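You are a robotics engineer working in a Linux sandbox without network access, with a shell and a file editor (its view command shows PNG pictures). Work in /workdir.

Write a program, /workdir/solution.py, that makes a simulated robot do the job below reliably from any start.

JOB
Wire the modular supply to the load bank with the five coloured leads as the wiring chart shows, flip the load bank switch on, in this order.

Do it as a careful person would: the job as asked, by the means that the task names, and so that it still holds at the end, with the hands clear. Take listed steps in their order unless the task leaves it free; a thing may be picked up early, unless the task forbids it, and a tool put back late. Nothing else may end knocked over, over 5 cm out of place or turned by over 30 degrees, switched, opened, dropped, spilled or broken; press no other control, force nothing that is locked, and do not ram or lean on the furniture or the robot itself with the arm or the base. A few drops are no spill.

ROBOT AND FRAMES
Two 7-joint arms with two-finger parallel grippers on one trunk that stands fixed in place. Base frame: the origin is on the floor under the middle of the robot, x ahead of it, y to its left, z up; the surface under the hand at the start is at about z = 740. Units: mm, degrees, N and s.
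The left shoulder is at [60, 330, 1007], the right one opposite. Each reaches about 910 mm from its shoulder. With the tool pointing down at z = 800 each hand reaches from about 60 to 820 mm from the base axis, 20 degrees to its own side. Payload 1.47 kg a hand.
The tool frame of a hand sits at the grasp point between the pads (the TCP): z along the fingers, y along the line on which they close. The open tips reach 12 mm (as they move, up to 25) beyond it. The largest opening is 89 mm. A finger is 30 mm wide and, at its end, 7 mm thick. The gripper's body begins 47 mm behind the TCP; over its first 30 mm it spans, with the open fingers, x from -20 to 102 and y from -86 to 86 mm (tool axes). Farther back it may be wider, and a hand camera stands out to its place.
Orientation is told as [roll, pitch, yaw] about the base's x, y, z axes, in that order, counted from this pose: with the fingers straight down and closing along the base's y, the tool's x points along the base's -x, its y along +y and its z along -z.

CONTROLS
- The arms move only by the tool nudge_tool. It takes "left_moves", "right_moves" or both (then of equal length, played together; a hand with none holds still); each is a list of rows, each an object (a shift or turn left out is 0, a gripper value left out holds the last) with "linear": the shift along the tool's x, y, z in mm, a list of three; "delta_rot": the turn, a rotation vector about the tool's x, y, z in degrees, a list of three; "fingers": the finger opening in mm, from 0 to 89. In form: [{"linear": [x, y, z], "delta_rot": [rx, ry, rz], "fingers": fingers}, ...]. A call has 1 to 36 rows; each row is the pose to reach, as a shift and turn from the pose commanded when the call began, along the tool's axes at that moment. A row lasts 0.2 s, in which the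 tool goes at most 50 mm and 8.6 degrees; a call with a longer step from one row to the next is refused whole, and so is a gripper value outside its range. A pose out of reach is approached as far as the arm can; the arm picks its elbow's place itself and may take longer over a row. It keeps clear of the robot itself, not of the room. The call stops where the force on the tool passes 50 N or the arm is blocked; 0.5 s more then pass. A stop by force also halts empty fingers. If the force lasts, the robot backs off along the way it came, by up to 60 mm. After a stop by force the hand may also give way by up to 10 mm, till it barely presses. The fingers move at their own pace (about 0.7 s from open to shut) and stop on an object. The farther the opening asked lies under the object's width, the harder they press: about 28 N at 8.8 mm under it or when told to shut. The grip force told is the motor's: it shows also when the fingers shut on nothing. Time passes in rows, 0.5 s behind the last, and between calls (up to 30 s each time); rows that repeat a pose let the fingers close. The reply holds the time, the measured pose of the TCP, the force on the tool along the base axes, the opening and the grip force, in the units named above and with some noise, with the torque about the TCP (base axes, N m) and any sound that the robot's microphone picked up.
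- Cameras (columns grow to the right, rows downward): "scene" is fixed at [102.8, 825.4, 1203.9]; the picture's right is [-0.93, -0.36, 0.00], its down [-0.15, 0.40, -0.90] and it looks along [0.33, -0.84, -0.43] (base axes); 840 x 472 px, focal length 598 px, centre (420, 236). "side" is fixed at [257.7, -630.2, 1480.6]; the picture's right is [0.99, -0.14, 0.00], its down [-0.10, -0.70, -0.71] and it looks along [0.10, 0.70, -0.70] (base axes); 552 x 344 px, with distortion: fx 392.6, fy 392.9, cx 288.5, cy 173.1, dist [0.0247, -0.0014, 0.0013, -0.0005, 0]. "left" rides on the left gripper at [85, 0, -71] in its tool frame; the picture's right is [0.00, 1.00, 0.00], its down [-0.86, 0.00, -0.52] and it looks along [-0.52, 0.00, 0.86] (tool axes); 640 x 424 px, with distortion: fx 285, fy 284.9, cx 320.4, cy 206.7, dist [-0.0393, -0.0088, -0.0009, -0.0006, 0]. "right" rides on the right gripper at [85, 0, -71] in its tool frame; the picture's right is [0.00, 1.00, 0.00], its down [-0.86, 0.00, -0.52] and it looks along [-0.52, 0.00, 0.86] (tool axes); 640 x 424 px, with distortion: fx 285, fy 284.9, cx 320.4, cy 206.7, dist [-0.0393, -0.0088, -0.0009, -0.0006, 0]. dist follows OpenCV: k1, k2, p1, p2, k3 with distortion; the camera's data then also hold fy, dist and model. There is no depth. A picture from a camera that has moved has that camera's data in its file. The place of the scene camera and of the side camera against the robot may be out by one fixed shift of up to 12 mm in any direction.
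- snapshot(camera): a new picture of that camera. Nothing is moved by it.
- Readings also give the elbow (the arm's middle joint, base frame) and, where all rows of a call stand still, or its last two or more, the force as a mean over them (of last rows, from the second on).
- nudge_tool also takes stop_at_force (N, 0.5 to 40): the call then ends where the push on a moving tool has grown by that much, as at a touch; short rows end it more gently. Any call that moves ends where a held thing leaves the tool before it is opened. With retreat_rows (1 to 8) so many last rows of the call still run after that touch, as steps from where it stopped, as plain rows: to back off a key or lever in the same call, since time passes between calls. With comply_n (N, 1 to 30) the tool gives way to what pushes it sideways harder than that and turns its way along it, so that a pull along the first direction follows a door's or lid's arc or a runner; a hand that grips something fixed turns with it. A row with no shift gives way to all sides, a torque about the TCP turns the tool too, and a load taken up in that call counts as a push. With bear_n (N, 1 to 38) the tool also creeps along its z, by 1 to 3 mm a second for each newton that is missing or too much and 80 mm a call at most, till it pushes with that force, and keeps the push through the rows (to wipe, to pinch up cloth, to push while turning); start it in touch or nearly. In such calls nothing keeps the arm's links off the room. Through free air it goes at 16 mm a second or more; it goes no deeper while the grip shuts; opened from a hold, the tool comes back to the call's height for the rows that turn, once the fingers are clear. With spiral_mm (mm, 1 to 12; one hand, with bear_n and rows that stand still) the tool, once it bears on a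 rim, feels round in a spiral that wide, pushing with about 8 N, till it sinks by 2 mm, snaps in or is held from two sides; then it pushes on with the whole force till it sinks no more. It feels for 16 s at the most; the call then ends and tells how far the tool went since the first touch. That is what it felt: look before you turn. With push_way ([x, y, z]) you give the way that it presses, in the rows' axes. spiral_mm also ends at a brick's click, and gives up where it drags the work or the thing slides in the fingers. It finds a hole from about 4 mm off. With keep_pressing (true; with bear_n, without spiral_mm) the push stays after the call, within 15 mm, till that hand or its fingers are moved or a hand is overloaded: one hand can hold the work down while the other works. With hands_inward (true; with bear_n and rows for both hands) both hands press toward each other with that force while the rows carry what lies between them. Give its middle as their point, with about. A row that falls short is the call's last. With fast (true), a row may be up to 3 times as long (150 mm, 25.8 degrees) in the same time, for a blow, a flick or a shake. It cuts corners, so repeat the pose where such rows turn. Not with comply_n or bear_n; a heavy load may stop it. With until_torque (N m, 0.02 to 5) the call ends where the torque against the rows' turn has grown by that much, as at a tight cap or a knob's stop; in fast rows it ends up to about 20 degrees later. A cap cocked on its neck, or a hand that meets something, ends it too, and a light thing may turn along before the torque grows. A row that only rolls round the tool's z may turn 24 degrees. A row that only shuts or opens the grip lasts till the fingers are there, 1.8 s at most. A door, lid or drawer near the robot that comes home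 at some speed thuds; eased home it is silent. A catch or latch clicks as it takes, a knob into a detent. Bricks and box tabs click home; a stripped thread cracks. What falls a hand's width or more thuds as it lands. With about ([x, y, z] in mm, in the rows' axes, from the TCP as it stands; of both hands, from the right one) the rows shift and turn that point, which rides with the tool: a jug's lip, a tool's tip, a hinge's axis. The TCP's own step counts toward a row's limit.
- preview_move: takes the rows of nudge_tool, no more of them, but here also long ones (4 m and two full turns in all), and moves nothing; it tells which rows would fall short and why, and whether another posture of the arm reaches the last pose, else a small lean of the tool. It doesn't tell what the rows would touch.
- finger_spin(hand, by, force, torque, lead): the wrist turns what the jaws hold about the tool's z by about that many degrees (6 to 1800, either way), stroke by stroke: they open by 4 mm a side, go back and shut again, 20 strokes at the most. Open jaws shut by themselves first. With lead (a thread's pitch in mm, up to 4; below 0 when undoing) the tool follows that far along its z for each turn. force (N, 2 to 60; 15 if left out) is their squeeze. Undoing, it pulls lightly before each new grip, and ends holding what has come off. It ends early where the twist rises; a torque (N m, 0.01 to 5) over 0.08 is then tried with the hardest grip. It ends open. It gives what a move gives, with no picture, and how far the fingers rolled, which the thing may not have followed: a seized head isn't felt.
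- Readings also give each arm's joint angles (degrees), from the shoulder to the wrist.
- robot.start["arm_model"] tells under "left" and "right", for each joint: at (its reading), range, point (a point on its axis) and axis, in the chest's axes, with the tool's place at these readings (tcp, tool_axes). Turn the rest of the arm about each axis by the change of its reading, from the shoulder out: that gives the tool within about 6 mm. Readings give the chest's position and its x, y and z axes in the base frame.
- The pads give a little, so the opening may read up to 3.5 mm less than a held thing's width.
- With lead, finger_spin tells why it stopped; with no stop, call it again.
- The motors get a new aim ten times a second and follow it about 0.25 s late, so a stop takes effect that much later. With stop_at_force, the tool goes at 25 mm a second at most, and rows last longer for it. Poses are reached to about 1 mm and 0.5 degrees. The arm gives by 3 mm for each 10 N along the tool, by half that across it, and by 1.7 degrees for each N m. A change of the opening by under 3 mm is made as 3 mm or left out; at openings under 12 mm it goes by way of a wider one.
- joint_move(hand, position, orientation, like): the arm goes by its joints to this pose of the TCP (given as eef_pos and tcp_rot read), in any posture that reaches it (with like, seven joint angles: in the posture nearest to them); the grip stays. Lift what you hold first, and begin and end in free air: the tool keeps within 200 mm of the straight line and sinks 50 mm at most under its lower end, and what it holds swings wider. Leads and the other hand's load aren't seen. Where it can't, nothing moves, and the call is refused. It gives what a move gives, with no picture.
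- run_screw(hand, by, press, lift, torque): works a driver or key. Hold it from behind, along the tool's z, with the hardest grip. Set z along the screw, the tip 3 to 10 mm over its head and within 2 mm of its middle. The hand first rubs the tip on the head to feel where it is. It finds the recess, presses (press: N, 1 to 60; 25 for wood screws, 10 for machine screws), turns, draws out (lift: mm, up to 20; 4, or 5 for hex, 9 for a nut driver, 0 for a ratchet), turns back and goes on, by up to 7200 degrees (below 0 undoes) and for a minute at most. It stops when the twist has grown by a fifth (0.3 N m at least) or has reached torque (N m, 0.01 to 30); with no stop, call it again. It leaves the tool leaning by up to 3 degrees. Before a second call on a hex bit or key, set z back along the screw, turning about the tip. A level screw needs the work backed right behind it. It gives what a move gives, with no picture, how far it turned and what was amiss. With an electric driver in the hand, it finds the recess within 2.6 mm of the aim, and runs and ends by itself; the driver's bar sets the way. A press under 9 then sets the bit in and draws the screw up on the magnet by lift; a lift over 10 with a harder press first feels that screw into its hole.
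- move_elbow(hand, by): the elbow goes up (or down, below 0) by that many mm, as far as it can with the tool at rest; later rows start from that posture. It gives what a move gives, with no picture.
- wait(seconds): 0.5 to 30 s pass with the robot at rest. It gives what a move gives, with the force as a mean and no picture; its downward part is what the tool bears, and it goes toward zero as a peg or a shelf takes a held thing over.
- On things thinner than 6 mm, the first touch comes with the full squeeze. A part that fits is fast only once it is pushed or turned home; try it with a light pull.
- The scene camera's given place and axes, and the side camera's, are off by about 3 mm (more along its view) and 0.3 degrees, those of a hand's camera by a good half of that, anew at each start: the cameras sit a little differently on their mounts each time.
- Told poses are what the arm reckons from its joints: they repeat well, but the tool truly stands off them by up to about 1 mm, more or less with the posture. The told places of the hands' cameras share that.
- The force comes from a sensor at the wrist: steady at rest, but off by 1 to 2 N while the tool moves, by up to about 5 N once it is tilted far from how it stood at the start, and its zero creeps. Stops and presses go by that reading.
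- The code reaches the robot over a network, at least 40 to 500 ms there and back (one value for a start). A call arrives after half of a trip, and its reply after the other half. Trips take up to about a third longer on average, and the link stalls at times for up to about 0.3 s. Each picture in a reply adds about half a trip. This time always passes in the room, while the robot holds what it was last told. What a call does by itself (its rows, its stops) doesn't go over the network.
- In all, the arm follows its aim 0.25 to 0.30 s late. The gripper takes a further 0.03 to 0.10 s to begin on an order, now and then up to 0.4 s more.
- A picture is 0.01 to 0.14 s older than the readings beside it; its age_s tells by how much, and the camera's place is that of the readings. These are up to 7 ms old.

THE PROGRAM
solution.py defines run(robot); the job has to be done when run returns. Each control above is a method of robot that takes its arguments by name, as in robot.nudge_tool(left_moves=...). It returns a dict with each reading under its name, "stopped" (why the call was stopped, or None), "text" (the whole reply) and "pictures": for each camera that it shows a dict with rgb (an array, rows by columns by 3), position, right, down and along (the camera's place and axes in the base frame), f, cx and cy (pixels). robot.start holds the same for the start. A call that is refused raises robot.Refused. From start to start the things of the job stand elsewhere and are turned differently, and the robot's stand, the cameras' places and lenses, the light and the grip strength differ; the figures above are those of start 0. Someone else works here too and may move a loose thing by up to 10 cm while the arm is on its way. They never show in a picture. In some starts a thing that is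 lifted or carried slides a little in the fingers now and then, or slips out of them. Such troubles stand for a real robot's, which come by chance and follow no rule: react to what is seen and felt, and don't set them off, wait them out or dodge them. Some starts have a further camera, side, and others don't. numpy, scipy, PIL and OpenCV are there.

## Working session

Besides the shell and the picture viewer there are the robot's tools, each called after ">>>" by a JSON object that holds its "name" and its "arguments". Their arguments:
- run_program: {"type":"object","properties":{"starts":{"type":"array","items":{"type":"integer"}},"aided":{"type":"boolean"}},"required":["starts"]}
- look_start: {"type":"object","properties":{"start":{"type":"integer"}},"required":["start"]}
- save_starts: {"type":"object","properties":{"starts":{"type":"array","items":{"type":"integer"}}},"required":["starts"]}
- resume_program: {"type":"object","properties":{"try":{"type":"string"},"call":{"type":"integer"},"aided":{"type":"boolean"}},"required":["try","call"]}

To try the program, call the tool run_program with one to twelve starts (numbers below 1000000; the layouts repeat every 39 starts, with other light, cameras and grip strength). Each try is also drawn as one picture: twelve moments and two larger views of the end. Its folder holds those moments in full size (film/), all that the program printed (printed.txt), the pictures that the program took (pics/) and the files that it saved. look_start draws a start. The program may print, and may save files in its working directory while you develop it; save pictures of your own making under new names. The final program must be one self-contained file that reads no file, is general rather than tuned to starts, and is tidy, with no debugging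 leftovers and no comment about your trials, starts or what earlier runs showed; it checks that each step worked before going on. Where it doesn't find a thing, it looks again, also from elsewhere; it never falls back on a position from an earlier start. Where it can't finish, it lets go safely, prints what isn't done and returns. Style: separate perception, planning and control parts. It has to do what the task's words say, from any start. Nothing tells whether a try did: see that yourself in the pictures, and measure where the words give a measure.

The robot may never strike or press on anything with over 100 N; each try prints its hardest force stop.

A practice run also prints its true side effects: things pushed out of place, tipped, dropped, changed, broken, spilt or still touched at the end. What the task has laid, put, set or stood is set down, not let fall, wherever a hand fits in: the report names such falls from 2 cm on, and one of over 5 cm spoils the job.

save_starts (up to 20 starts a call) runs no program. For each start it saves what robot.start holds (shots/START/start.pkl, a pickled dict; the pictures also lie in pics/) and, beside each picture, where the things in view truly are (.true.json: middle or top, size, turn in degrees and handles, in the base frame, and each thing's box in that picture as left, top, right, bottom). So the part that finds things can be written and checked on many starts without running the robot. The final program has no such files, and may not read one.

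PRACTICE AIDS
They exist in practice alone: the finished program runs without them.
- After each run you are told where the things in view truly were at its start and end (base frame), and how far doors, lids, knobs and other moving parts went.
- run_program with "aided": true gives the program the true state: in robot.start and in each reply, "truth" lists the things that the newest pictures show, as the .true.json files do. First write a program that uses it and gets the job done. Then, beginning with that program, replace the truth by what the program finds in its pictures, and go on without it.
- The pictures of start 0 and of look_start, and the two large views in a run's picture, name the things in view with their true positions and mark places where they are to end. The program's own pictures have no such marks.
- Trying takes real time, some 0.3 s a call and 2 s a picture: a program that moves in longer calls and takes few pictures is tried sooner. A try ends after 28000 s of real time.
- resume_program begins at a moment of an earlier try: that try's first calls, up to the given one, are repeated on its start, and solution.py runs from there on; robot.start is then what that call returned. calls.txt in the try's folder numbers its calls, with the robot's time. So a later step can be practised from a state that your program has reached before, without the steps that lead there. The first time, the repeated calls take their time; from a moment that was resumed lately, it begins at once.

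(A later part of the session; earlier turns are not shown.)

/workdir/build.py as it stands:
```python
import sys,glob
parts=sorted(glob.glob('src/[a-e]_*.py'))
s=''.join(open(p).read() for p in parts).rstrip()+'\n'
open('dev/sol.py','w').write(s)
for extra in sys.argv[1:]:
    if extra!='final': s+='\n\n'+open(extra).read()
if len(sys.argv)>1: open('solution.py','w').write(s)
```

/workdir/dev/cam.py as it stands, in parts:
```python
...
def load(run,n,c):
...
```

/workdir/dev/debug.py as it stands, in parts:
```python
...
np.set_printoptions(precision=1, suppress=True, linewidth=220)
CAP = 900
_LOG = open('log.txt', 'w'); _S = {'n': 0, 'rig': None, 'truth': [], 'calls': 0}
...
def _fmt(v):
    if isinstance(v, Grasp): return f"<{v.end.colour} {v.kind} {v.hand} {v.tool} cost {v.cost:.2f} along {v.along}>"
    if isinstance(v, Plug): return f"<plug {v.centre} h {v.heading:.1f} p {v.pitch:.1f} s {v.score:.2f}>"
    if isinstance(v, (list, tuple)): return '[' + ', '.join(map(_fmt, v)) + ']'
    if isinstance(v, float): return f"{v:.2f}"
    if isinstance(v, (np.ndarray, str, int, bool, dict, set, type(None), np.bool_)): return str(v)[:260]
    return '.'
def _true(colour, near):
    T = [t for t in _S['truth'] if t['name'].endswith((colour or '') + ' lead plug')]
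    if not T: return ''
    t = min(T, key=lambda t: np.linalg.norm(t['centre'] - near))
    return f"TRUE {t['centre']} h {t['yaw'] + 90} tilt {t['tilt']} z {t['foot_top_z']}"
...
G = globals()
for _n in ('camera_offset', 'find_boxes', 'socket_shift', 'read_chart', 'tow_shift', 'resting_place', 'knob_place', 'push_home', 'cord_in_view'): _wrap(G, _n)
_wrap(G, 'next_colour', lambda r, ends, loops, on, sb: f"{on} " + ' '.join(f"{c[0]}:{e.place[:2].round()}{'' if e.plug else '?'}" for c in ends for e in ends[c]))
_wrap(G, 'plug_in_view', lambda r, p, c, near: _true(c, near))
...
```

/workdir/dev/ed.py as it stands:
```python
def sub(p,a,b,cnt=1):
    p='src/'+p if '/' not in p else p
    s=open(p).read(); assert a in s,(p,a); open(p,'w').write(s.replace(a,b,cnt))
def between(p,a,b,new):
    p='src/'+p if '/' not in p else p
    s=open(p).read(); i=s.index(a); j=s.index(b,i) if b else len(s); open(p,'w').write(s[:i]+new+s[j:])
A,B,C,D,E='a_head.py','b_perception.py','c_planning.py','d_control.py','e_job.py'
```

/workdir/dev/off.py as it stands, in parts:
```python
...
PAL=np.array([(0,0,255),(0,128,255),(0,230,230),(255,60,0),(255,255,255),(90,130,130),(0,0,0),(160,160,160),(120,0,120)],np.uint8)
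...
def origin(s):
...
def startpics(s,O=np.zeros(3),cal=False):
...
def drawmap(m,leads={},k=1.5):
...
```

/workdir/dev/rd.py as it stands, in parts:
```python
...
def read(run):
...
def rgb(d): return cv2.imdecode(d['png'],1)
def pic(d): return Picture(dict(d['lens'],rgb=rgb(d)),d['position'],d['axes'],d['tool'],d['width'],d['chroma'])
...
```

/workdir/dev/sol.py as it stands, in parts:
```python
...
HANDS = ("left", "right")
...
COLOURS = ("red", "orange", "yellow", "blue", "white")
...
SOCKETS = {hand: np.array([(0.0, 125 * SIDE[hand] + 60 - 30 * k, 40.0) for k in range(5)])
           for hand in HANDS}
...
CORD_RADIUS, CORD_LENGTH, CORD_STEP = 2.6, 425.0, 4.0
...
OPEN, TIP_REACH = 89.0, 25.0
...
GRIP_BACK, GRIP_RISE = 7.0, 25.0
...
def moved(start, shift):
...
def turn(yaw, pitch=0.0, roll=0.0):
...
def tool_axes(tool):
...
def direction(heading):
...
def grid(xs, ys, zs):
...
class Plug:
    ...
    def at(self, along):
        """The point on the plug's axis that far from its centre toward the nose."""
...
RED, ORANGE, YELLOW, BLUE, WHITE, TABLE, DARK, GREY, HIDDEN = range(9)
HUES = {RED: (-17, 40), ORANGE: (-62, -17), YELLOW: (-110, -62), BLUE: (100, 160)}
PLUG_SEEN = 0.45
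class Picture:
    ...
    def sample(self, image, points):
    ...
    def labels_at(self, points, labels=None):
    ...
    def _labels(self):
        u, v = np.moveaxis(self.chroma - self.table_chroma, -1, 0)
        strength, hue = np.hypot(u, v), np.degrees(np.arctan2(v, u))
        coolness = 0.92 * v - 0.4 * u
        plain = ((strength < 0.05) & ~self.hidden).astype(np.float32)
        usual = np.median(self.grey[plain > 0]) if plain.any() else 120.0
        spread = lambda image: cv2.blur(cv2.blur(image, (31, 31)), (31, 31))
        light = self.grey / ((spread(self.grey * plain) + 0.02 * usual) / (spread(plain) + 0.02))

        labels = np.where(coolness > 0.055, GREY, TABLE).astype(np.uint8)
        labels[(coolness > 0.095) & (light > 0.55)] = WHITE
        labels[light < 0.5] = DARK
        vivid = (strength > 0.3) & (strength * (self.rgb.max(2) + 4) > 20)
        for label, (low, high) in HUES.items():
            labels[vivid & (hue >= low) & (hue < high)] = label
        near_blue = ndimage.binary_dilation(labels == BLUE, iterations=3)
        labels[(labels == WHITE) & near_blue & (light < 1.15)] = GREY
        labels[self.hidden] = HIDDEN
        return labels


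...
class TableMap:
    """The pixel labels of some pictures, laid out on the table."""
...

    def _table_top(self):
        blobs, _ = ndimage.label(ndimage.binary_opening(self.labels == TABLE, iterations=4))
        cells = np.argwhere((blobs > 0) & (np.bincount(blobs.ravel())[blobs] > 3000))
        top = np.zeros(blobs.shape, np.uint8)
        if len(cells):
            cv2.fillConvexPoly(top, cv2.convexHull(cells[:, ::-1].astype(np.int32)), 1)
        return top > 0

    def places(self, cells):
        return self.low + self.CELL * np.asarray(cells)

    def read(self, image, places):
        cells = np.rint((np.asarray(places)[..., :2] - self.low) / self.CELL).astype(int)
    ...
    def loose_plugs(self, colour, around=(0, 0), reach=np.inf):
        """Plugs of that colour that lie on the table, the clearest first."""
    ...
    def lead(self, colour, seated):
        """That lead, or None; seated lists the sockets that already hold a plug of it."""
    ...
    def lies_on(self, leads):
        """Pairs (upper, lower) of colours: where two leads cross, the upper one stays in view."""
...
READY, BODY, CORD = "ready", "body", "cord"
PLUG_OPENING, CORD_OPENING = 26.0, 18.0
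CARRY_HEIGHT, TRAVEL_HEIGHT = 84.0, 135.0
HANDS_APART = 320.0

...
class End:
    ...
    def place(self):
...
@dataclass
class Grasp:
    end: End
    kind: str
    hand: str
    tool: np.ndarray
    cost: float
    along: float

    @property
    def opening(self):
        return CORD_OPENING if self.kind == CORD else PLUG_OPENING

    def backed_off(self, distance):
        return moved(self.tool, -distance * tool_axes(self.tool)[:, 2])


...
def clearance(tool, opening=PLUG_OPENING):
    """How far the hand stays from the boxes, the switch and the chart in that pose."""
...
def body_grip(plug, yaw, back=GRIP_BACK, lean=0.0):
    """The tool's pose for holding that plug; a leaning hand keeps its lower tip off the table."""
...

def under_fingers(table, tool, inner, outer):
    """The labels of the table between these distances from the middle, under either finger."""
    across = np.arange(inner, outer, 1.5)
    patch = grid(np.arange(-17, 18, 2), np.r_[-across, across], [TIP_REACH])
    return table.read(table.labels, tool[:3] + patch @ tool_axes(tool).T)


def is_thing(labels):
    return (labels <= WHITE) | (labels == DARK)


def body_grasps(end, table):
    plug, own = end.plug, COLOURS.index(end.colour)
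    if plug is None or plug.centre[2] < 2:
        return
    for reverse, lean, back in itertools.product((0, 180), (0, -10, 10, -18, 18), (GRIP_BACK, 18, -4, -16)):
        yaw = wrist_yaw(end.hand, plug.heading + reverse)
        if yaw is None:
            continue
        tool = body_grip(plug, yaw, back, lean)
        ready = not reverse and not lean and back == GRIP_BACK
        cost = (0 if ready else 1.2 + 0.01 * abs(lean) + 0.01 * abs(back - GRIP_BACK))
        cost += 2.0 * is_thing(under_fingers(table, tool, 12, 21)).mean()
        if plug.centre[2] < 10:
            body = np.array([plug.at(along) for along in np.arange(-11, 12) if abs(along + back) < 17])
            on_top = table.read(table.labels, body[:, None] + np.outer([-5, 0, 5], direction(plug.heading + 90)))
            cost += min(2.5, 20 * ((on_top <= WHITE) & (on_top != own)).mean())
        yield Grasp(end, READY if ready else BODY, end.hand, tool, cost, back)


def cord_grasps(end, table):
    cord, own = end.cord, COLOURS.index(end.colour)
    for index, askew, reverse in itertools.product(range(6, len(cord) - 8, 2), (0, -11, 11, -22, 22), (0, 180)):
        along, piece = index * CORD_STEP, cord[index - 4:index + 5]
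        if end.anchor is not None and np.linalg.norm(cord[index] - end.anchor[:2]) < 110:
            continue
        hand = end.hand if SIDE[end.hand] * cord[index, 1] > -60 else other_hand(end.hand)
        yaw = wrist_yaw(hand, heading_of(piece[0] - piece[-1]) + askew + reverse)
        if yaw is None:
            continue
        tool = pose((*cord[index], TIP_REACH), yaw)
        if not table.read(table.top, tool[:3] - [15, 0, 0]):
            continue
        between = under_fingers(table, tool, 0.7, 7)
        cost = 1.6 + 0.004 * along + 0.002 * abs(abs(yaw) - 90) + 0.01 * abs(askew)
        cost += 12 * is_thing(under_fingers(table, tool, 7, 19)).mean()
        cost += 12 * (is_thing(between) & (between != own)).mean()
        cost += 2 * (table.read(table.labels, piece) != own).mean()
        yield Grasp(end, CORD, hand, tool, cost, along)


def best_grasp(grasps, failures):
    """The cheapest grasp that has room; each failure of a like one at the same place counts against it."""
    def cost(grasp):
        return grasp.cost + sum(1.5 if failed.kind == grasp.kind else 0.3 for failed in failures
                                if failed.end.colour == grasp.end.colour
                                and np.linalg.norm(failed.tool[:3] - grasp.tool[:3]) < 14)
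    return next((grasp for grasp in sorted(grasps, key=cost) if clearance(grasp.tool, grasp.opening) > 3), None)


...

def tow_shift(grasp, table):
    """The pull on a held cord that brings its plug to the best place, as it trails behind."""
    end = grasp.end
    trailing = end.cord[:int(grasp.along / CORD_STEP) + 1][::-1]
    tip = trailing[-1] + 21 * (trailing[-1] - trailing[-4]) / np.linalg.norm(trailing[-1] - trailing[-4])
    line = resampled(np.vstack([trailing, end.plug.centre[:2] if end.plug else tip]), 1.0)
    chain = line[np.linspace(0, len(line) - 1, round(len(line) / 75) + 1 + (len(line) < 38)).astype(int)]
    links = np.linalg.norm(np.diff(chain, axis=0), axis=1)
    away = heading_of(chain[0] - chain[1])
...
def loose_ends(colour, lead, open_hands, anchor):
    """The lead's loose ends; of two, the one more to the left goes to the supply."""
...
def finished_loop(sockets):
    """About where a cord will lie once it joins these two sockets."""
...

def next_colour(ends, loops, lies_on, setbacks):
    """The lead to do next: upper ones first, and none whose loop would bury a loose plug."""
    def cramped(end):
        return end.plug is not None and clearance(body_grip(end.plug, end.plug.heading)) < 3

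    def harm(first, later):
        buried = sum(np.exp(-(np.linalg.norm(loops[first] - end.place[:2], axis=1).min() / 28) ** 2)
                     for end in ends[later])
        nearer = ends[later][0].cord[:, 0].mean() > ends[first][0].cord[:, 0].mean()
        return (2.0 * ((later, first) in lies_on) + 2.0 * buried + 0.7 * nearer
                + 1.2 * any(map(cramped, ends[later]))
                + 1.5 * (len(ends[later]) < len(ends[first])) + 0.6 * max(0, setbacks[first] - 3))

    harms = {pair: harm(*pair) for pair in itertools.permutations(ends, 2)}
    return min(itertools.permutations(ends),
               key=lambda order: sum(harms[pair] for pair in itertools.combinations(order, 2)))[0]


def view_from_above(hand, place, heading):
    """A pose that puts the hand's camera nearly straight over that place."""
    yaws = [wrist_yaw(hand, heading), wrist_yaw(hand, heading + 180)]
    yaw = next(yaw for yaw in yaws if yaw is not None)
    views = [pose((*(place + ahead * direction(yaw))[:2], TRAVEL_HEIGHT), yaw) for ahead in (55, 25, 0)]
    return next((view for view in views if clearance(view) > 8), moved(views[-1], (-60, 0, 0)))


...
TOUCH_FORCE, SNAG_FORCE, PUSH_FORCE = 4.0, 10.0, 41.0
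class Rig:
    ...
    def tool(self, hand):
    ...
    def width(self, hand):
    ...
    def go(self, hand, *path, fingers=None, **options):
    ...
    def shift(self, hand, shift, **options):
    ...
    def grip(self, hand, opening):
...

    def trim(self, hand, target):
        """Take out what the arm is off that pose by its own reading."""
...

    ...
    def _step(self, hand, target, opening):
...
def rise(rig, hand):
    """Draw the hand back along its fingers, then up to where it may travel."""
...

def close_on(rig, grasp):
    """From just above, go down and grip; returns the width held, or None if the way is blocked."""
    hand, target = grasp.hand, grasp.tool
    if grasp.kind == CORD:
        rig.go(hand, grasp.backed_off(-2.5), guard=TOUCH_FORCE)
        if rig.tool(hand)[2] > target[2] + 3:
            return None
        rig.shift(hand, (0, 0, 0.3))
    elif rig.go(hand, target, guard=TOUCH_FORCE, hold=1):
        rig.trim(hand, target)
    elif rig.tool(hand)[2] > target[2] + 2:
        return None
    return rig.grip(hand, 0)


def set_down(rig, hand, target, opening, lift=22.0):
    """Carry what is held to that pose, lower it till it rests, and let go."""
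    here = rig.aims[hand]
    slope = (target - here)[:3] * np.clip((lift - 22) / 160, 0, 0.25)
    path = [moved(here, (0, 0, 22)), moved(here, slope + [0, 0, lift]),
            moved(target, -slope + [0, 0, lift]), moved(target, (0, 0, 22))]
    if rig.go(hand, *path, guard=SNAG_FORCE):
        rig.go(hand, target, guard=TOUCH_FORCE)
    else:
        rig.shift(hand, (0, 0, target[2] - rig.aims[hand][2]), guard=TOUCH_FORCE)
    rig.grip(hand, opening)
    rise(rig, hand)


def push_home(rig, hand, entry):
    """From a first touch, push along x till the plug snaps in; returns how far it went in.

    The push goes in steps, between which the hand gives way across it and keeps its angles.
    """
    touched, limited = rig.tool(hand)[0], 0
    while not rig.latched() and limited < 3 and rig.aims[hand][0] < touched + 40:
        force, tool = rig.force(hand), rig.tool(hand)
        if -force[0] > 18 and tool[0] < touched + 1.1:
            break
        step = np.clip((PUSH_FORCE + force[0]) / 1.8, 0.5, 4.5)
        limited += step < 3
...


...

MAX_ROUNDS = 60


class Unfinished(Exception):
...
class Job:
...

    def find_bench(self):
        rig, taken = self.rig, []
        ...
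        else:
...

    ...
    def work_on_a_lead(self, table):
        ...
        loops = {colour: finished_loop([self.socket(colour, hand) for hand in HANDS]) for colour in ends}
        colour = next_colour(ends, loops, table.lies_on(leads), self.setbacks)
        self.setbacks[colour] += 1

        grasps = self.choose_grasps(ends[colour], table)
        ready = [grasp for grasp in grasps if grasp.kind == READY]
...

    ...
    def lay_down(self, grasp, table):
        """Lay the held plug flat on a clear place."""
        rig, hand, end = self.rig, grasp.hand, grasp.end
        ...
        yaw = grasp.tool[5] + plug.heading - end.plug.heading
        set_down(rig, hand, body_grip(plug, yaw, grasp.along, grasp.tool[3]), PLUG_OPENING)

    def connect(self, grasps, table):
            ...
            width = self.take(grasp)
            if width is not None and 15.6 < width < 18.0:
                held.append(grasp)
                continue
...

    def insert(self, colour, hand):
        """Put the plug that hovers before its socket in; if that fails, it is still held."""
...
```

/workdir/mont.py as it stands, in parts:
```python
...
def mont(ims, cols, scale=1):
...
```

View /workdir/v/a.png

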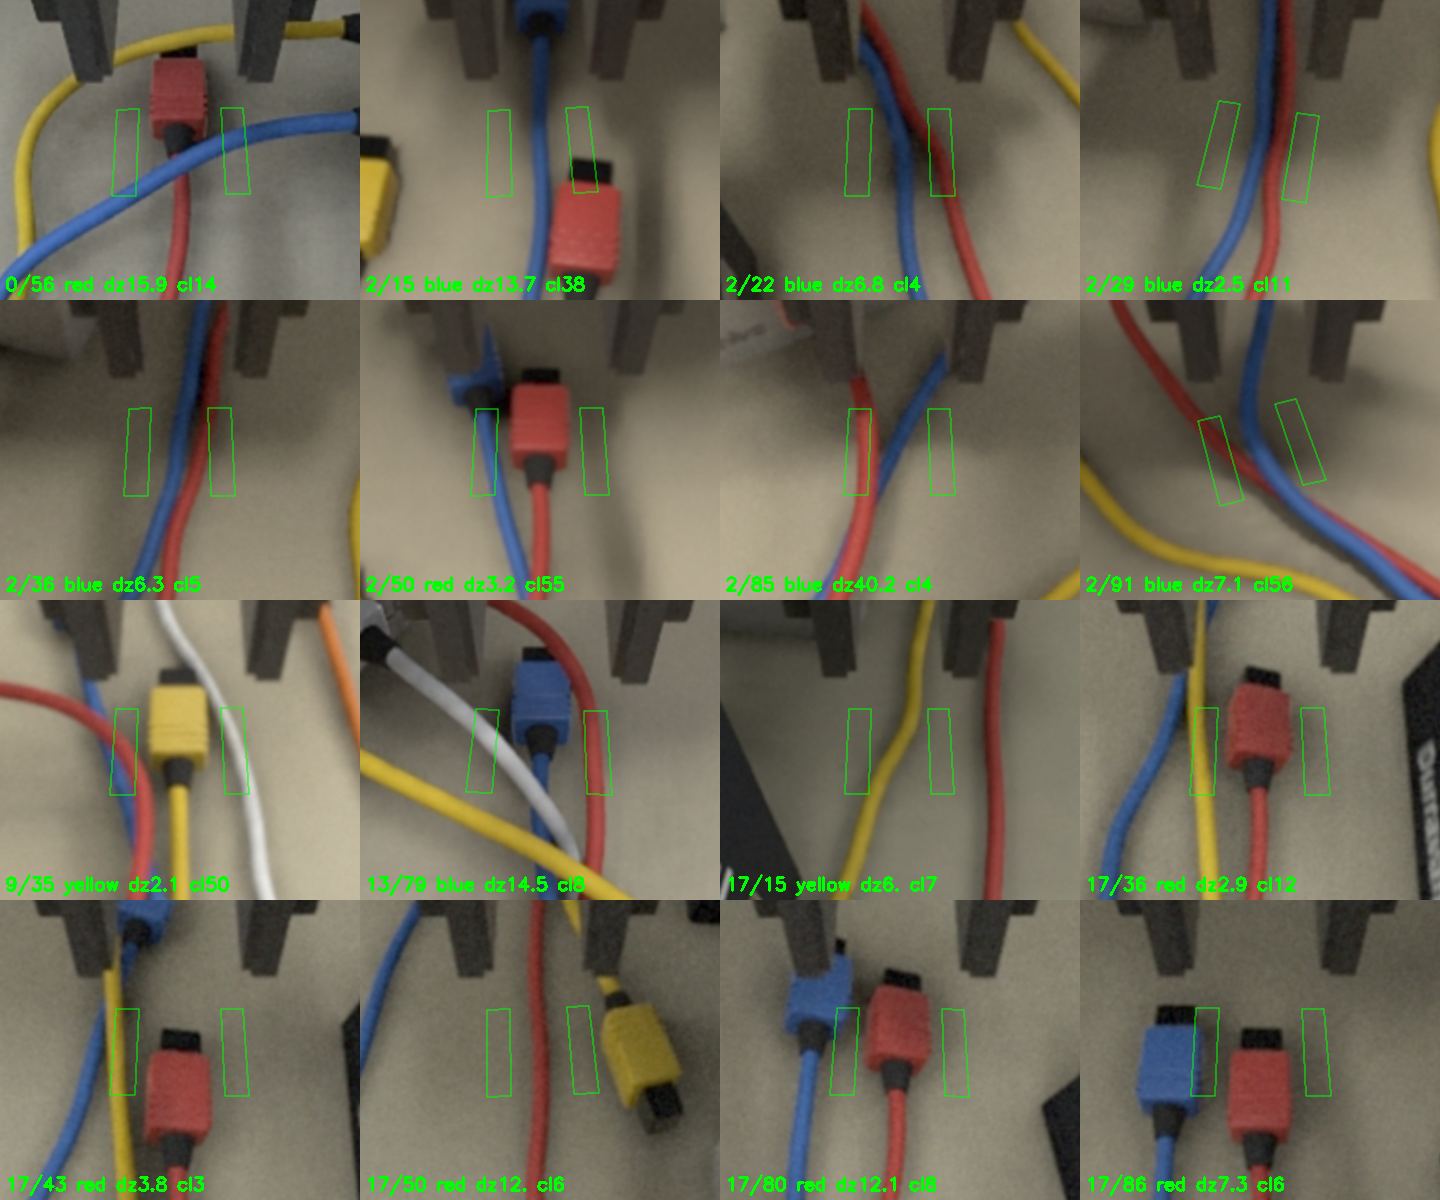

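```bash
cd /workdir && cat > /tmp/e3.py <<'EOF'
import sys; sys.path.insert(0,'dev')
from ed import *
# ---- perception: bulky things
sub(B,'''    def places(self, cells):''','''    @functools.cached_property
    def bulky(self):
        """For each cell, the label of the plug body that covers it, or TABLE."""
        bulky = np.full(self.labels.shape, TABLE, np.uint8)
        for label in range(len(COLOURS)):
            bodies = ndimage.binary_opening((self.labels == label) & self.top, iterations=3)
            bulky[ndimage.binary_dilation(bodies, iterations=2)] = label
        return bulky

    def places(self, cells):''')
# ---- planning
between(C,'def under_fingers','def is_thing','''def under_fingers(tool, inner, outer, half_width=17):
    """Points under either finger, between these distances from the middle."""
    across = np.arange(inner, outer, 1.5)
    patch = grid(np.arange(-half_width, half_width + 1, 2), np.r_[-across, across], [TIP_REACH])
    return tool[:3] + patch @ tool_axes(tool).T


''')
sub(C,'''        cost = (0 if ready else 1.2 + 0.01 * abs(lean) + 0.01 * abs(back - GRIP_BACK))
        cost += 2.0 * is_thing(under_fingers(table, tool, 12, 21)).mean()
''','''        effort = 0 if ready else 1.2 + 0.01 * abs(lean) + 0.01 * abs(back - GRIP_BACK)
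        tips = under_fingers(tool, 12, 21)
        plugs = table.read(table.bulky, tips)
        risk = 2.5 * is_thing(table.read(table.labels, tips)).mean() + 20 * ((plugs != TABLE) & (plugs != own)).mean()
''')
sub(C,'''            cost += min(2.5, 20 * ((on_top <= WHITE) & (on_top != own)).mean())
        yield Grasp(end, READY if ready else BODY, end.hand, tool, cost, back)''','''            risk += min(2.5, 20 * ((on_top <= WHITE) & (on_top != own)).mean())
        if back != GRIP_BACK:
            behind = np.array([plug.at(along) for along in np.arange(-back - 16, -back + 17)])
            across = table.read(table.labels, behind[:, None] + np.outer([-10, 10], direction(plug.heading + 90)))
            risk += min(2.5, 12 * ((across <= WHITE) & (across != own)).mean())
        yield Grasp(end, READY if ready else BODY, end.hand, tool, effort, risk, back)''')
between(C,'        between = under_fingers(table, tool, 0.7, 7)','def best_grasp','''        between = table.read(table.labels, under_fingers(tool, 0.7, 7))
        effort = 1.6 + 0.004 * along + 0.002 * abs(abs(yaw) - 90) + 0.01 * abs(askew)
        effort += 0.01 * max(0, 130 - (len(cord) - index) * CORD_STEP)
        risk = (16 * is_thing(table.read(table.labels, under_fingers(tool, 7, 19))).mean()
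                + 16 * (is_thing(between) & (between != own)).mean()
                + 10 * (table.read(table.bulky, under_fingers(tool, 16, 25, 10)) != TABLE).mean()
                + 2 * (table.read(table.labels, piece) != own).mean())
        yield Grasp(end, CORD, hand, tool, effort, risk, along)


''')
sub(C,'''    tool: np.ndarray
    cost: float
    along: float
''','''    tool: np.ndarray
    effort: float
    risk: float
    along: float

    @property
    def cost(self):
        return self.effort + self.risk
''')
sub(C,'''class Grasp:
''','''class Grasp:
    """A way to take an end: risk tells how much lies in the fingers' way, along how far back they hold."""
''')
between(C,'def next_colour','def view_from_above','''def overhangs(end, table):
    """Whether that end lies at the table's edge or hangs over it."""
    return not table.read(table.top, end.place + grid([-18, 18], [-18, 18], [0])).all()


def next_colour(ends, loops, lies_on, table, failures, setbacks):
    """The lead to do next: one that might fall, else upper ones and those that are free to be
    taken, but none whose loop would bury a loose plug."""
    def hindrance(end):
        grasp = best_grasp([*body_grasps(end, table), *cord_grasps(end, table)], failures)
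        return min(grasp.risk, 3) if grasp else 3

    def cramped(end):
        return end.plug is not None and clearance(body_grip(end.plug, end.plug.heading)) < 3

    def harm(first, later):
        buried = sum(np.exp(-(np.linalg.norm(loops[first] - end.place[:2], axis=1).min() / 28) ** 2)
                     for end in ends[later])
        nearer = ends[later][0].cord[:, 0].mean() > ends[first][0].cord[:, 0].mean()
        return (2.0 * ((later, first) in lies_on) + 2.0 * buried + 0.7 * nearer
                + 1.2 * any(map(cramped, ends[later])) + 1.5 * (len(ends[later]) < len(ends[first])))

    def reluctance(colour):
        return (2.0 * max(0, max(map(hindrance, ends[colour])) - 0.5) + 1.0 * max(0, setbacks[colour] - 3)
                - 12 * any(overhangs(end, table) for end in ends[colour]))

    harms = {pair: harm(*pair) for pair in itertools.permutations(ends, 2)}
    firsts = {colour: reluctance(colour) for colour in ends}
    return min(itertools.permutations(ends),
               key=lambda order: firsts[order[0]] + sum(harms[pair] for pair in itertools.combinations(order, 2)))[0]


''')
sub(C,'''def tow_shift(''','''def rolling_poses(plug, yaw, back):
    """Poses that rest a plug, held on its side, so far over on its edge that it will fall flat."""
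    on_edge = Plug(plug.centre + [0, 0, 1], plug.heading)
    poses = [body_grip(on_edge, yaw, back, lean) for lean in (-ROLLING_LEAN, ROLLING_LEAN)]
    return sorted((tool for tool in poses if clearance(tool) > 8), key=lambda tool: -tool_axes(tool)[0, 2])


def tow_shift(''')
sub(C,"HANDS_APART = 320.0","HANDS_APART, ROLLING_LEAN = 320.0, 51.0")
# ---- control
between(D,'def close_on','def push_home','''def close_on(rig, grasp):
    """From just above, go down and grip; returns the width held, or None if the way is blocked."""
    hand, target = grasp.hand, grasp.tool
    if grasp.kind == CORD:
        rig.go(hand, grasp.backed_off(-2.5), guard=TOUCH_FORCE)
        if rig.tool(hand)[2] > target[2] + 3:
            return None
        rig.shift(hand, (0, 0, 0.3))
    elif rig.go(hand, target, guard=TOUCH_FORCE, hold=1):
        rig.trim(hand, target)
    elif rig.tool(hand)[2] > target[2] + 4:
        return None
    return rig.grip(hand, 0)


def lower_to(rig, hand, target, lift=22.0):
    """Carry what is held to that pose and lower it till it rests; where it snags, lower it there."""
    here = rig.aims[hand]
    slope = (target - here)[:3] * np.clip((lift - 22) / 160, 0, 0.25)
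    path = [moved(here, (0, 0, 22)), moved(here, slope + [0, 0, lift]),
            moved(target, -slope + [0, 0, lift]), moved(target, (0, 0, 22))]
    if rig.go(hand, *path, guard=SNAG_FORCE):
        rig.go(hand, target, guard=TOUCH_FORCE)
    else:
        rig.shift(hand, (0, 0, target[2] - rig.aims[hand][2]), guard=TOUCH_FORCE)


def set_down(rig, hand, target, opening, lift=22.0):
    lower_to(rig, hand, target, lift)
    rig.grip(hand, opening)
    rise(rig, hand)


def roll_over(rig, hand, target):
    """Rest the held plug on its edge, and draw the loosened fingers off sideways to tip it flat."""
    lower_to(rig, hand, target)
    rig.shift(hand, (0, 0, 1.5), fingers=19, hold=3)
    rig.shift(hand, -32 * tool_axes(target)[:, 2] * [1, 1, 0], guard=SNAG_FORCE)
    rig.shift(hand, (0, 0, 8), fingers=PLUG_OPENING, hold=2)
    rise(rig, hand)


''')
sub(D,'''    def trim(self''','''    def reaches(self, hand, *path):
        reply = self.robot.preview_move(**{f"{hand}_moves": [self._step(hand, tool, None) for tool in path]})
        print(reply)
        return True

    def trim(self''')
# ---- job
sub(E,"table.lies_on(leads), self.setbacks)","table.lies_on(leads), table, self.failures, self.setbacks)")
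sub(E,'''        set_down(rig, hand, body_grip(plug, yaw, grasp.along, grasp.tool[3]), PLUG_OPENING)
''','''        rolls = rolling_poses(plug, yaw, grasp.along) if rig.width(hand) < FLAT_WIDTHS[0] else []
        rolls = [tool for tool in rolls if rig.reaches(hand, moved(tool, (0, 0, 22)), tool)]
        if rolls:
            roll_over(rig, hand, rolls[self.setbacks[end.colour] // 4 % len(rolls)])
        else:
            set_down(rig, hand, body_grip(plug, yaw, grasp.along, grasp.tool[3]), PLUG_OPENING)
''')
sub(E,'''        """Lay the held plug flat on a clear place."""''','''        """Lay the held plug flat on a clear place, rolling it over if it is held on its side."""''')
sub(E,"            if width is not None and 15.6 < width < 18.0:\n","            deep = rig.tool(grasp.hand)[2] < grasp.tool[2] + 2\n            if width is not None and FLAT_WIDTHS[0] < width < FLAT_WIDTHS[1] and deep:\n")
sub(E,"MAX_ROUNDS = 60","MAX_ROUNDS = 60\n# What the opening reads on a plug that is held squarely by its narrow faces.\nFLAT_WIDTHS = (15.6, 18.0)")
sub('dev/debug.py',"lambda r, ends, loops, on, sb:","lambda r, ends, loops, on, *_:")
sub('dev/debug.py',"'resting_place',","'resting_place', 'rolling_poses',")
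sub('dev/debug.py',"cost {v.cost:.2f}","risk {v.risk:.2f} cost {v.cost:.2f}")
EOF
python3 /tmp/e3.py && python3 build.py dev/debug.py && python3 -c "import solution"; rm -f log.txt
cat > t6.py <<'EOF'
import sys; sys.path.insert(0,'dev')
from rd import *
run=sys.argv[1]; D=read(run); I=[i for i,d in enumerate(D) if d['tag']=='survey'][::4]
W={'red':(0,2),'yellow':(1,0),'blue':(2,4),'white':(3,1),'orange':(4,3)}
for i in (map(int,sys.argv[2].split(',')) if len(sys.argv)>2 else I[:1]):
    t0=time.time(); m=TableMap([pic(d) for d in D[i:i+4]]); leads={};ends={}
    T=[t for d in D[i:i+4] for t in d['truth']]
    for c in COLOURS:
        S={h:SOCKETS[h][W[c][k]] for k,h in enumerate(HANDS)}
        seated=[h for h in HANDS if any(c in t['name'] and np.linalg.norm(t['centre']-S[h])<16 for t in T)]
        if len(seated)==2: continue
        A=[S[h] for h in seated]; l=m.lead(c,A)
        if l: leads[c]=l; ends[c]=loose_ends(c,l,[h for h in HANDS if h not in seated],A[0] if A else None)
    loops={c:finished_loop([SOCKETS[h][W[c][k]] for k,h in enumerate(HANDS)]) for c in ends}
    print(run,i,'->',next_colour(ends,loops,m.lies_on(leads),m,[],dict.fromkeys(COLOURS,0)),f'{time.time()-t0:.1f}s',m.lies_on(leads))
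    for c in ends:
        out=[]
        for e in ends[c]:
            g=best_grasp([*body_grasps(e,m),*cord_grasps(e,m)],[])
            out.append(f"{e.place[:2].round()}{'' if e.plug else '?'}{'!' if overhangs(e,m) else ''} "+('NONE' if g is None else f"{g.kind} r{g.risk:.1f} a{g.along:.0f} l{g.tool[3]:.0f}"+(f" tow{tow_shift(g,m)}" if g.kind==CORD else '')))
        print('    ',c,' | '.join(out))
EOF
python3 t6.py 011_start2 9; python3 t6.py 011_start27 9;  python3 t6.py 011_start17 9,23,30; grep -n '' runs/011_start17/calls.txt | sed -n 70,100p | cut -c1-100; grep 'mv 1[12][0-9]\.' runs/011_start17/log.txt | cut -c1-40
```

```text
011_start2 9 -> red 2.1s {('red', 'blue'), ('white', 'orange')}
     red [-54. 250.] ready r0.6 a7 l0 | [ -48. -216.] body r0.1 a7 l18
     orange [-177.  308.] ready r0.0 a7 l0 | [-221. -166.]? cord r0.0 a56 l0 tow[39.2 69.7]
     yellow [-117.  251.] ready r0.0 a7 l0 | [-105. -216.] ready r0.0 a7 l0
     blue [-75. 336.] ready r0.0 a7 l0 | [ -28. -128.] cord r2.3 a392 l0 tow[-167.3   30.3]
     white [-205.  150.] ready r0.6 a7 l0 | [-109. -306.] ready r0.0 a7 l0
011_start27 9 -> blue 1.8s set()
     red [-13. 260.] ready r0.0 a7 l0 | [ -44. -207.] body r0.0 a-16 l10
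     orange [-226.  285.] ready r0.1 a7 l0 | [-176. -179.] cord r0.0 a24 l0 tow[ 7.8 49.4]
     yellow [-100.  298.] ready r0.0 a7 l0 | [ -98. -160.] ready r0.0 a7 l0
     blue [-302.   80.]?! cord r0.0 a112 l0 tow[ 94.5 -56.3] | [-242. -363.] ready r0.0 a7 l0
     white [-334. -478.]! ready r2.5 a7 l0 | [-302. -535.]! ready r1.7 a7 l0
011_start17 9 -> red 2.1s set()
     red [-52. 169.] body r0.0 a7 l-18 | [ -30. -295.] ready r0.0 a7 l0
     orange [-242.  218.] ready r0.0 a7 l0 | [-234. -246.] ready r0.0 a7 l0
     yellow [ -4. 339.] ready r0.1 a7 l0 | [ -23. -125.] cord r1.0 a104 l0 tow[-139.8    7.3]
     blue [-71. 242.] ready r0.0 a7 l0 | [-135. -218.] ready r0.0 a7 l0
     white [-184.  285.] ready r0.0 a7 l0 | [-197. -179.] ready r0.0 a7 l0
011_start17 23 -> red 1.9s {('yellow', 'red'), ('yellow', 'blue')}
     red [-52. 169.] body r0.0 a7 l-18 | [ -30. -295.] ready r0.0 a7 l0
     orange [-242.  219.] ready r0.0 a7 l0 | [-234. -245.] ready r0.0 a7 l0
     yellow [-103.  433.] ready r0.0 a7 l0 | [-34. -19.] ready r0.6 a7 l0
     blue [-71. 241.] ready r0.0 a7 l0 | [-136. -218.] ready r0.0 a7 l0
     white [-184.  284.] ready r0.0 a7 l0 | [-197. -179.] ready r0.0 a7 l0
011_start17 30 -> red 2.0s {('yellow', 'red'), ('yellow', 'blue')}
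     red [-54. 168.] body r0.5 a-4 l-18 | [ -30. -295.] ready r0.0 a7 l0
     orange [-242.  218.] ready r0.0 a7 l0 | [-234. -246.] ready r0.0 a7 l0
     yellow [-90. 440.] ready r0.0 a7 l0 | [-18. -15.] ready r0.1 a7 l0
     blue [-71. 242.] ready r0.6 a7 l0 | [-135. -218.] ready r0.0 a7 l0
     white [-184.  284.] ready r0.0 a7 l0 | [-197. -179.] ready r0.0 a7 l0
70:70 114.6 s nudge_tool
71:71 116.2 s nudge_tool
72:72 118.1 s nudge_tool
73:73 119.9 s nudge_tool
74:74 123.5 s nudge_tool
75:75 123.8 s snapshot
76:76 124.3 s snapshot
77:77 126.4 s nudge_tool
78:78 126.8 s snapshot
79:79 127.3 s snapshot
80:80 132.0 s nudge_tool
81:81 132.3 s snapshot
82:82 132.8 s snapshot
83:83 136.5 s nudge_tool
84:84 138.5 s nudge_tool
85:85 138.8 s snapshot
86:86 140.0 s nudge_tool
87:87 142.8 s nudge_tool
88:88 144.2 s nudge_tool
89:89 146.0 s nudge_tool
90:90 149.6 s nudge_tool
91:91 149.9 s snapshot
92:92 150.4 s snapshot
93:93 152.4 s nudge_tool
94:94 152.7 s snapshot
95:95 153.4 s snapshot
96:96 155.0 s joint_move
97:97 156.3 s joint_move
98:98 160.6 s nudge_tool
99:99 160.9 s snapshot
100:100 161.4 s snapshot
    mv 114.6 set_down left [-135.6  131.
    mv 116.2 set_down left [-135.6  131.
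    mv 118.1 grip left [-135.6  131.3   
    mv 119.9 rise left [-144.8  130.7  1
    mv 123.5 survey left [-45. 200. 275.
    mv 123.5 survey right [ -45. -200.  
    mv 126.4 survey left [-217.7  200.  
    mv 126.4 survey right [-217.7 -200. 
```

```bash
cd /workdir && cat > dev/mp.py <<'EOF'
import sys; sys.path.insert(0,'dev')
from rd import *
ims=[]
for a in sys.argv[1:]:
    run,i=a.split(':'); D=read(run); i=int(i); m=TableMap([pic(d) for d in D[i:i+4]])
    ims.append(drawmap(m,{c:m.lead(c,[]) for c in COLOURS},1.05))
cv2.imwrite('v/a.png',mont(ims,2,1))
EOF
python3 dev/mp.py 011_start27:9 011_start2:9 011_start17:9 011_start13:9; python3 dev/rd.py 011_start27 11,12 2 1 v/b.png
```

```text
(no output)
```

View /workdir/v/a.png

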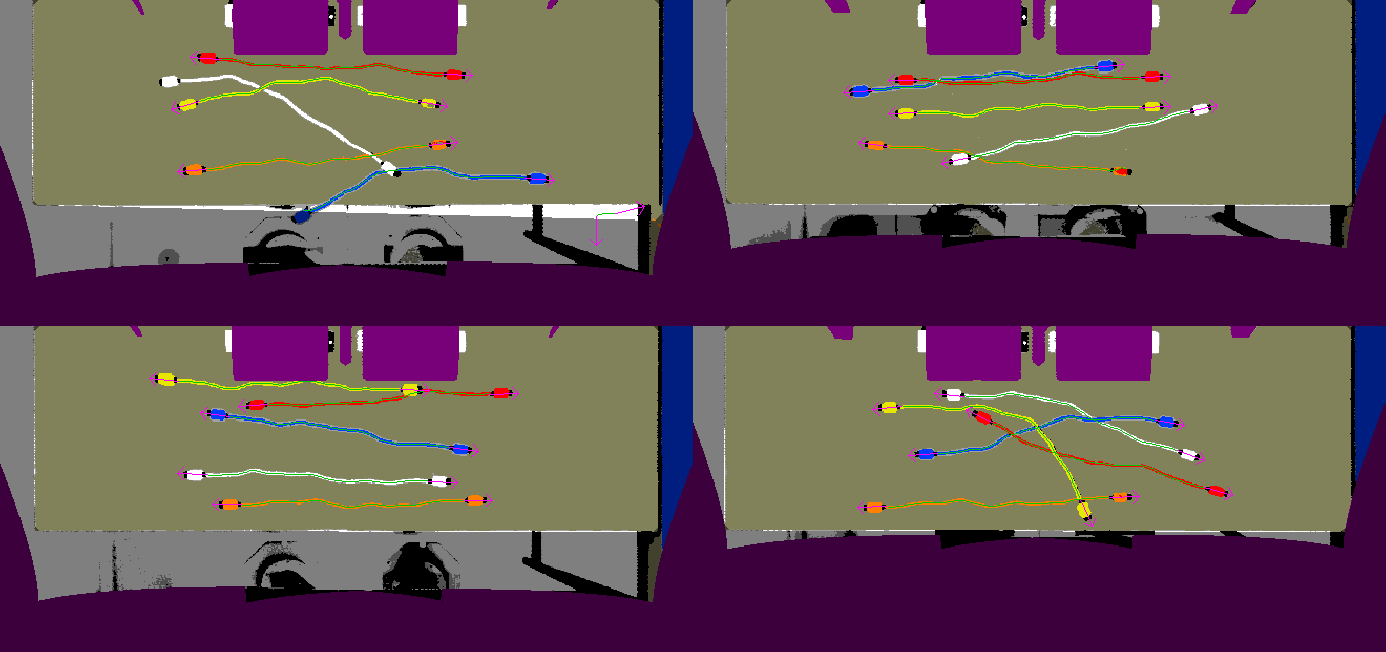

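View /workdir/v/b.png

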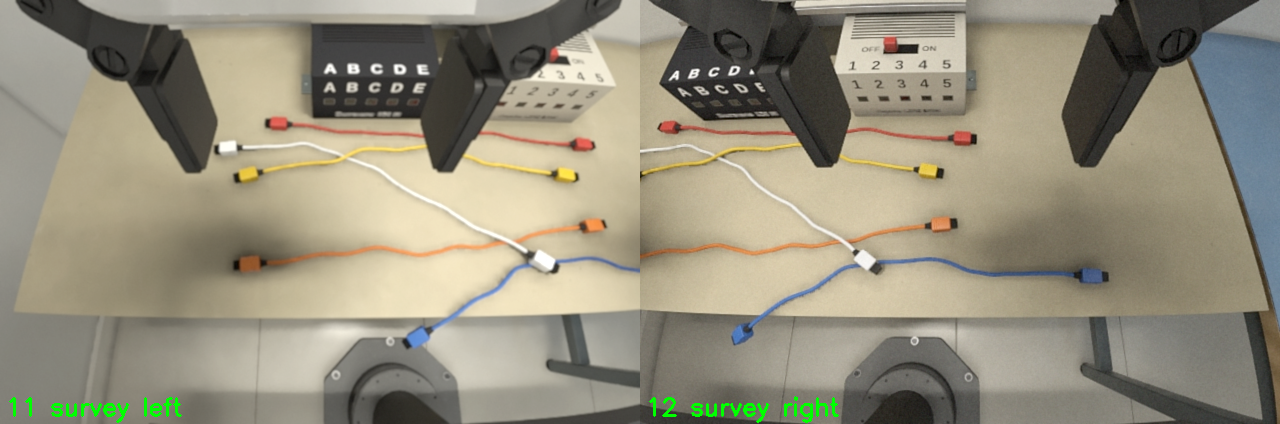

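```bash
cd /workdir && cat > t7.py <<'EOF'
import sys,glob; sys.path.insert(0,'dev')
from rd import *
S={c:[] for c in COLOURS}
def take(p,T):
    for t in T:
        if 'lead plug' not in t['name'] or abs(t['centre'][2]-7)>1.5: continue
        c=[c for c in COLOURS if c in t['name']][0]
        q=t['centre']+grid([-4,0,4],[-2,2],[7])@turn(t['yaw']+90).T
        L=p.labels_at(q)
        if (L==HIDDEN).any(): continue
        uv=np.stack([p.sample(p.chroma[...,k],q) for k in (0,1)],1)-p.table_chroma
        if uv.std(0).max()<.06: S[c].append([*uv.mean(0),p.sample(p.rgb.max(2),q).mean()])
for run in sorted(glob.glob('runs/01*')):
    D=read(run[5:])
    for d in D[:70]:
        if d['tag'] in('survey','choose_grasps','take','find_bench') and d['tag']!='find_bench': take(pic(d),d['truth'])
for s in range(39):
    O=origin(s)
    for h,p in zip(HANDS,startpics(s,O,True)):
        T=json.load(open(f'shots/{s}/pics/000_{h}.true.json'))['things']
        take(p,[dict(t,centre=np.array(t['centre'])-O) for t in T if 'centre' in t])
im=np.full((800,800,3),90,np.uint8); px=lambda u,v:(int(400+u*220),int(300-v*220))
for c in COLOURS:
    a=np.array(S[c]); print(c,len(a),np.percentile(a,[1,50,99],axis=0).round(2).tolist())
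    for u,v,_ in a: cv2.circle(im,px(u,v),1,PAL[COLOURS.index(c)].tolist(),-1)
for ang in (40,-17,-62,-110,100,160): cv2.line(im,px(0,0),px(*(2*direction(ang)[:2])),(0,0,0),1)
cv2.circle(im,px(0,0),66,(0,0,0),1); cv2.imwrite('v/a.png',im); pickle.dump(S,open('v/S.pkl','wb'))
EOF
python3 t7.py
```

```text
red 425 [[0.62, 0.05, 87.68], [0.94, 0.1, 145.12], [1.1, 0.16, 214.61]]
orange 449 [[0.34, -0.78, 110.51], [0.57, -0.47, 188.28], [0.64, -0.1, 253.31]]
yellow 295 [[0.08, -1.37, 100.48], [0.13, -1.05, 173.85], [0.16, -0.55, 254.0]]
blue 508 [[-0.64, 0.58, 77.52], [-0.49, 0.75, 140.8], [-0.27, 0.83, 224.74]]
white 500 [[-0.08, 0.17, 107.12], [-0.07, 0.19, 200.53], [-0.05, 0.21, 254.84]]
```

View /workdir/v/a.png

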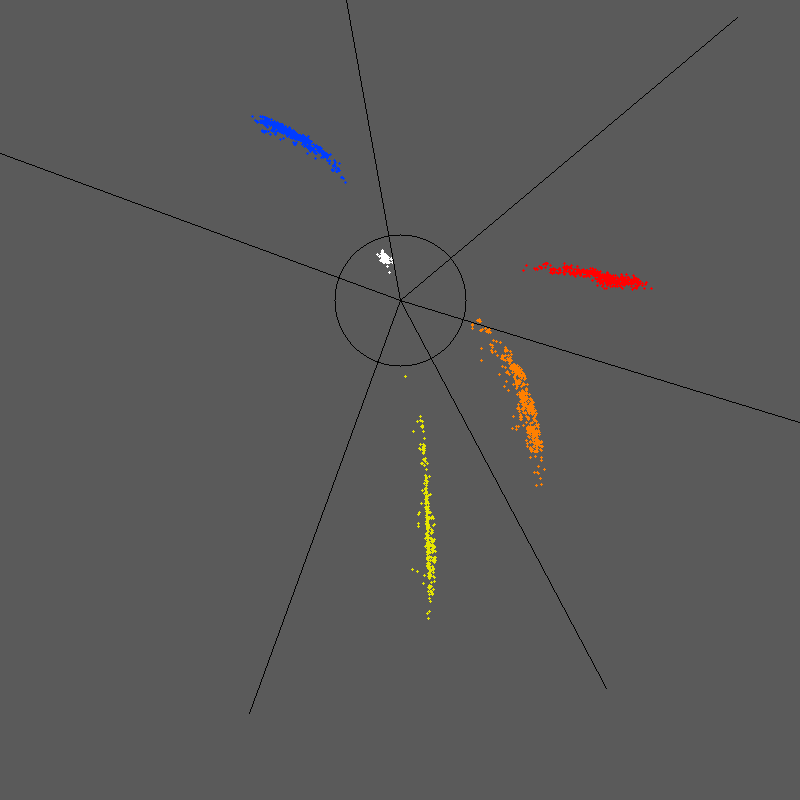

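```bash
cd /workdir && cat > /tmp/e4.py <<'EOF'
import sys; sys.path.insert(0,'dev')
from ed import *
sub(B,"HUES = {RED: (-17, 40), ORANGE: (-62, -17), YELLOW: (-110, -62)","HUES = {RED: (-6, 40), ORANGE: (-66, -6), YELLOW: (-110, -66)")
sub(B,"vivid = (strength > 0.3)","vivid = (strength > 0.27)")
between(B,'    def _table_top','    @functools.cached_property','''    def _table_top(self):
        """The table is square to the boxes: the longest runs of rows and of columns that show it."""
        def longest_run(shown):
            runs, _ = ndimage.label(ndimage.binary_closing(shown, iterations=8))
            run = (runs > 0) & (runs == np.bincount(runs[runs > 0], minlength=1).argmax())
            return ndimage.binary_erosion(run, iterations=1)

        bare, seen = self.labels == TABLE, self.labels != HIDDEN
        rows = longest_run(bare.sum(1) > 0.3 * seen.sum(1))
        return np.outer(rows, longest_run(bare[rows].sum(0) > 0.3 * seen[rows].sum(0)))

''')
sub('dev/debug.py','CAP = 900','CAP = 330')
sub('dev/lg.sh',r"risk",r"risk") if False else None
EOF
python3 /tmp/e4.py && python3 build.py dev/debug.py; python3 t6.py 011_start2 9; python3 t6.py 011_start27 9; cat > t8.py <<'EOF'
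import sys; sys.path.insert(0,'dev')
from off import *
bad=0
for s in range(39):
    O=origin(s); P=startpics(s,O,True); m=TableMap(P); T={}
    for h in HANDS:
        for t in json.load(open(f'shots/{s}/pics/000_{h}.true.json'))['things']:
            if 'lead plug' in t['name']: T[tuple(t['centre'])]=t['name']
    r=np.argwhere(m.top); out=[]
    for c in COLOURS:
        ps=m.loose_plugs(c)
        for q,n in T.items():
            if c in n and not any(np.linalg.norm(p.centre[:2]-(q-O)[:2])<8 for p in ps): out.append(f'miss {c} {(q-O).round()}')
        for p in ps:
            if not any(c in n and np.linalg.norm(p.centre[:2]-(q-O)[:2])<8 for q,n in T.items()): out.append(f'false {c} {p.centre.round()} {p.score:.2f}')
    print(s,m.places(r.min(0))+O[:2],m.places(r.max(0))+O[:2],*out)
EOF
python3 t8.py
```

```text
011_start2 9 -> red 2.0s {('red', 'blue'), ('white', 'orange')}
     red [-54. 250.] ready r0.6 a7 l0 | [ -48. -216.] body r0.1 a7 l18
     orange [-177.  307.] ready r0.0 a7 l0 | [-227. -158.] ready r0.0 a7 l0
     yellow [-117.  251.] ready r0.0 a7 l0 | [-105. -216.] ready r0.0 a7 l0
     blue [-75. 336.] ready r0.0 a7 l0 | [ -28. -128.] cord r2.3 a392 l0 tow[-167.3   30.1]
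     white [-205.  150.] ready r0.7 a7 l0 | [-109. -306.] ready r0.0 a7 l0
011_start27 9 -> blue 1.9s {('white', 'blue'), ('white', 'orange'), ('yellow', 'white')}
     red [-13. 260.] ready r0.0 a7 l0 | [ -44. -207.] body r0.0 a-16 l10
     orange [-226.  285.] ready r0.1 a7 l0 | [-176. -179.] ready r0.0 a7 l0
     yellow [-100.  298.] ready r0.0 a7 l0 | [ -98. -160.] ready r0.0 a7 l0
     blue [-288.   38.]?! cord r0.0 a48 l0 tow[107.7  22.6] | [-242. -363.] ready r0.0 a7 l0
     white [-57. 331.] ready r0.0 a7 l0 | [-223.  -86.] ready r0.3 a7 l0
0 [ 212. -554.] [568. 632.] miss orange [-258. -149.    7.]
1 [ 250. -602.] [618. 582.]
2 [ 250. -606.] [618. 580.]
3 [ 296. -504.] [668. 680.]
4 [ 204. -506.] [568. 682.]
5 [ 300. -556.] [668. 630.]
6 [ 296. -556.] [668. 630.]
7 [ 202. -604.] [568. 582.]
8 [ 252. -606.] [618. 580.]
9 [ 252. -556.] [618. 632.]
10 [ 218. -504.] [568. 684.]
11 [ 204. -556.] [568. 628.]
12 [ 296. -506.] [668. 680.]
13 [ 210. -554.] [568. 634.]
14 [ 200. -554.] [568. 632.]
15 [ 202. -554.] [568. 632.] miss orange [-260. -299.    7.]
16 [ 220. -506.] [568. 680.] miss orange [-250. -209.    7.]
17 [ 298. -554.] [668. 628.]
18 [ 200. -554.] [568. 630.]
19 [ 250. -602.] [618. 580.]
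20 [ 214. -554.] [568. 632.]
21 [ 200. -554.] [568. 630.]
22 [ 198. -556.] [568. 630.]
23 [ 204. -556.] [568. 634.]
24 [ 200. -554.] [568. 630.]
25 [ 302. -506.] [668. 682.]
26 [ 296. -508.] [668. 682.]
27 [ 298. -556.] [668. 630.] miss blue [-313.   75.  -18.]
28 [ 196. -558.] [568. 630.]
29 [ 296. -556.] [668. 628.]
30 [ 250. -602.] [618. 580.]
31 [ 200. -556.] [568. 632.]
32 [ 204. -556.] [568. 634.]
33 [ 202. -554.] [568. 628.]
34 [ 202. -554.] [568. 630.]
35 [ 212. -558.] [568. 632.] miss orange [-254. -188.    7.]
36 [ 198. -606.] [568. 582.]
37 [ 208. -504.] [568. 674.]
38 [ 198. -556.] [568. 628.]
```

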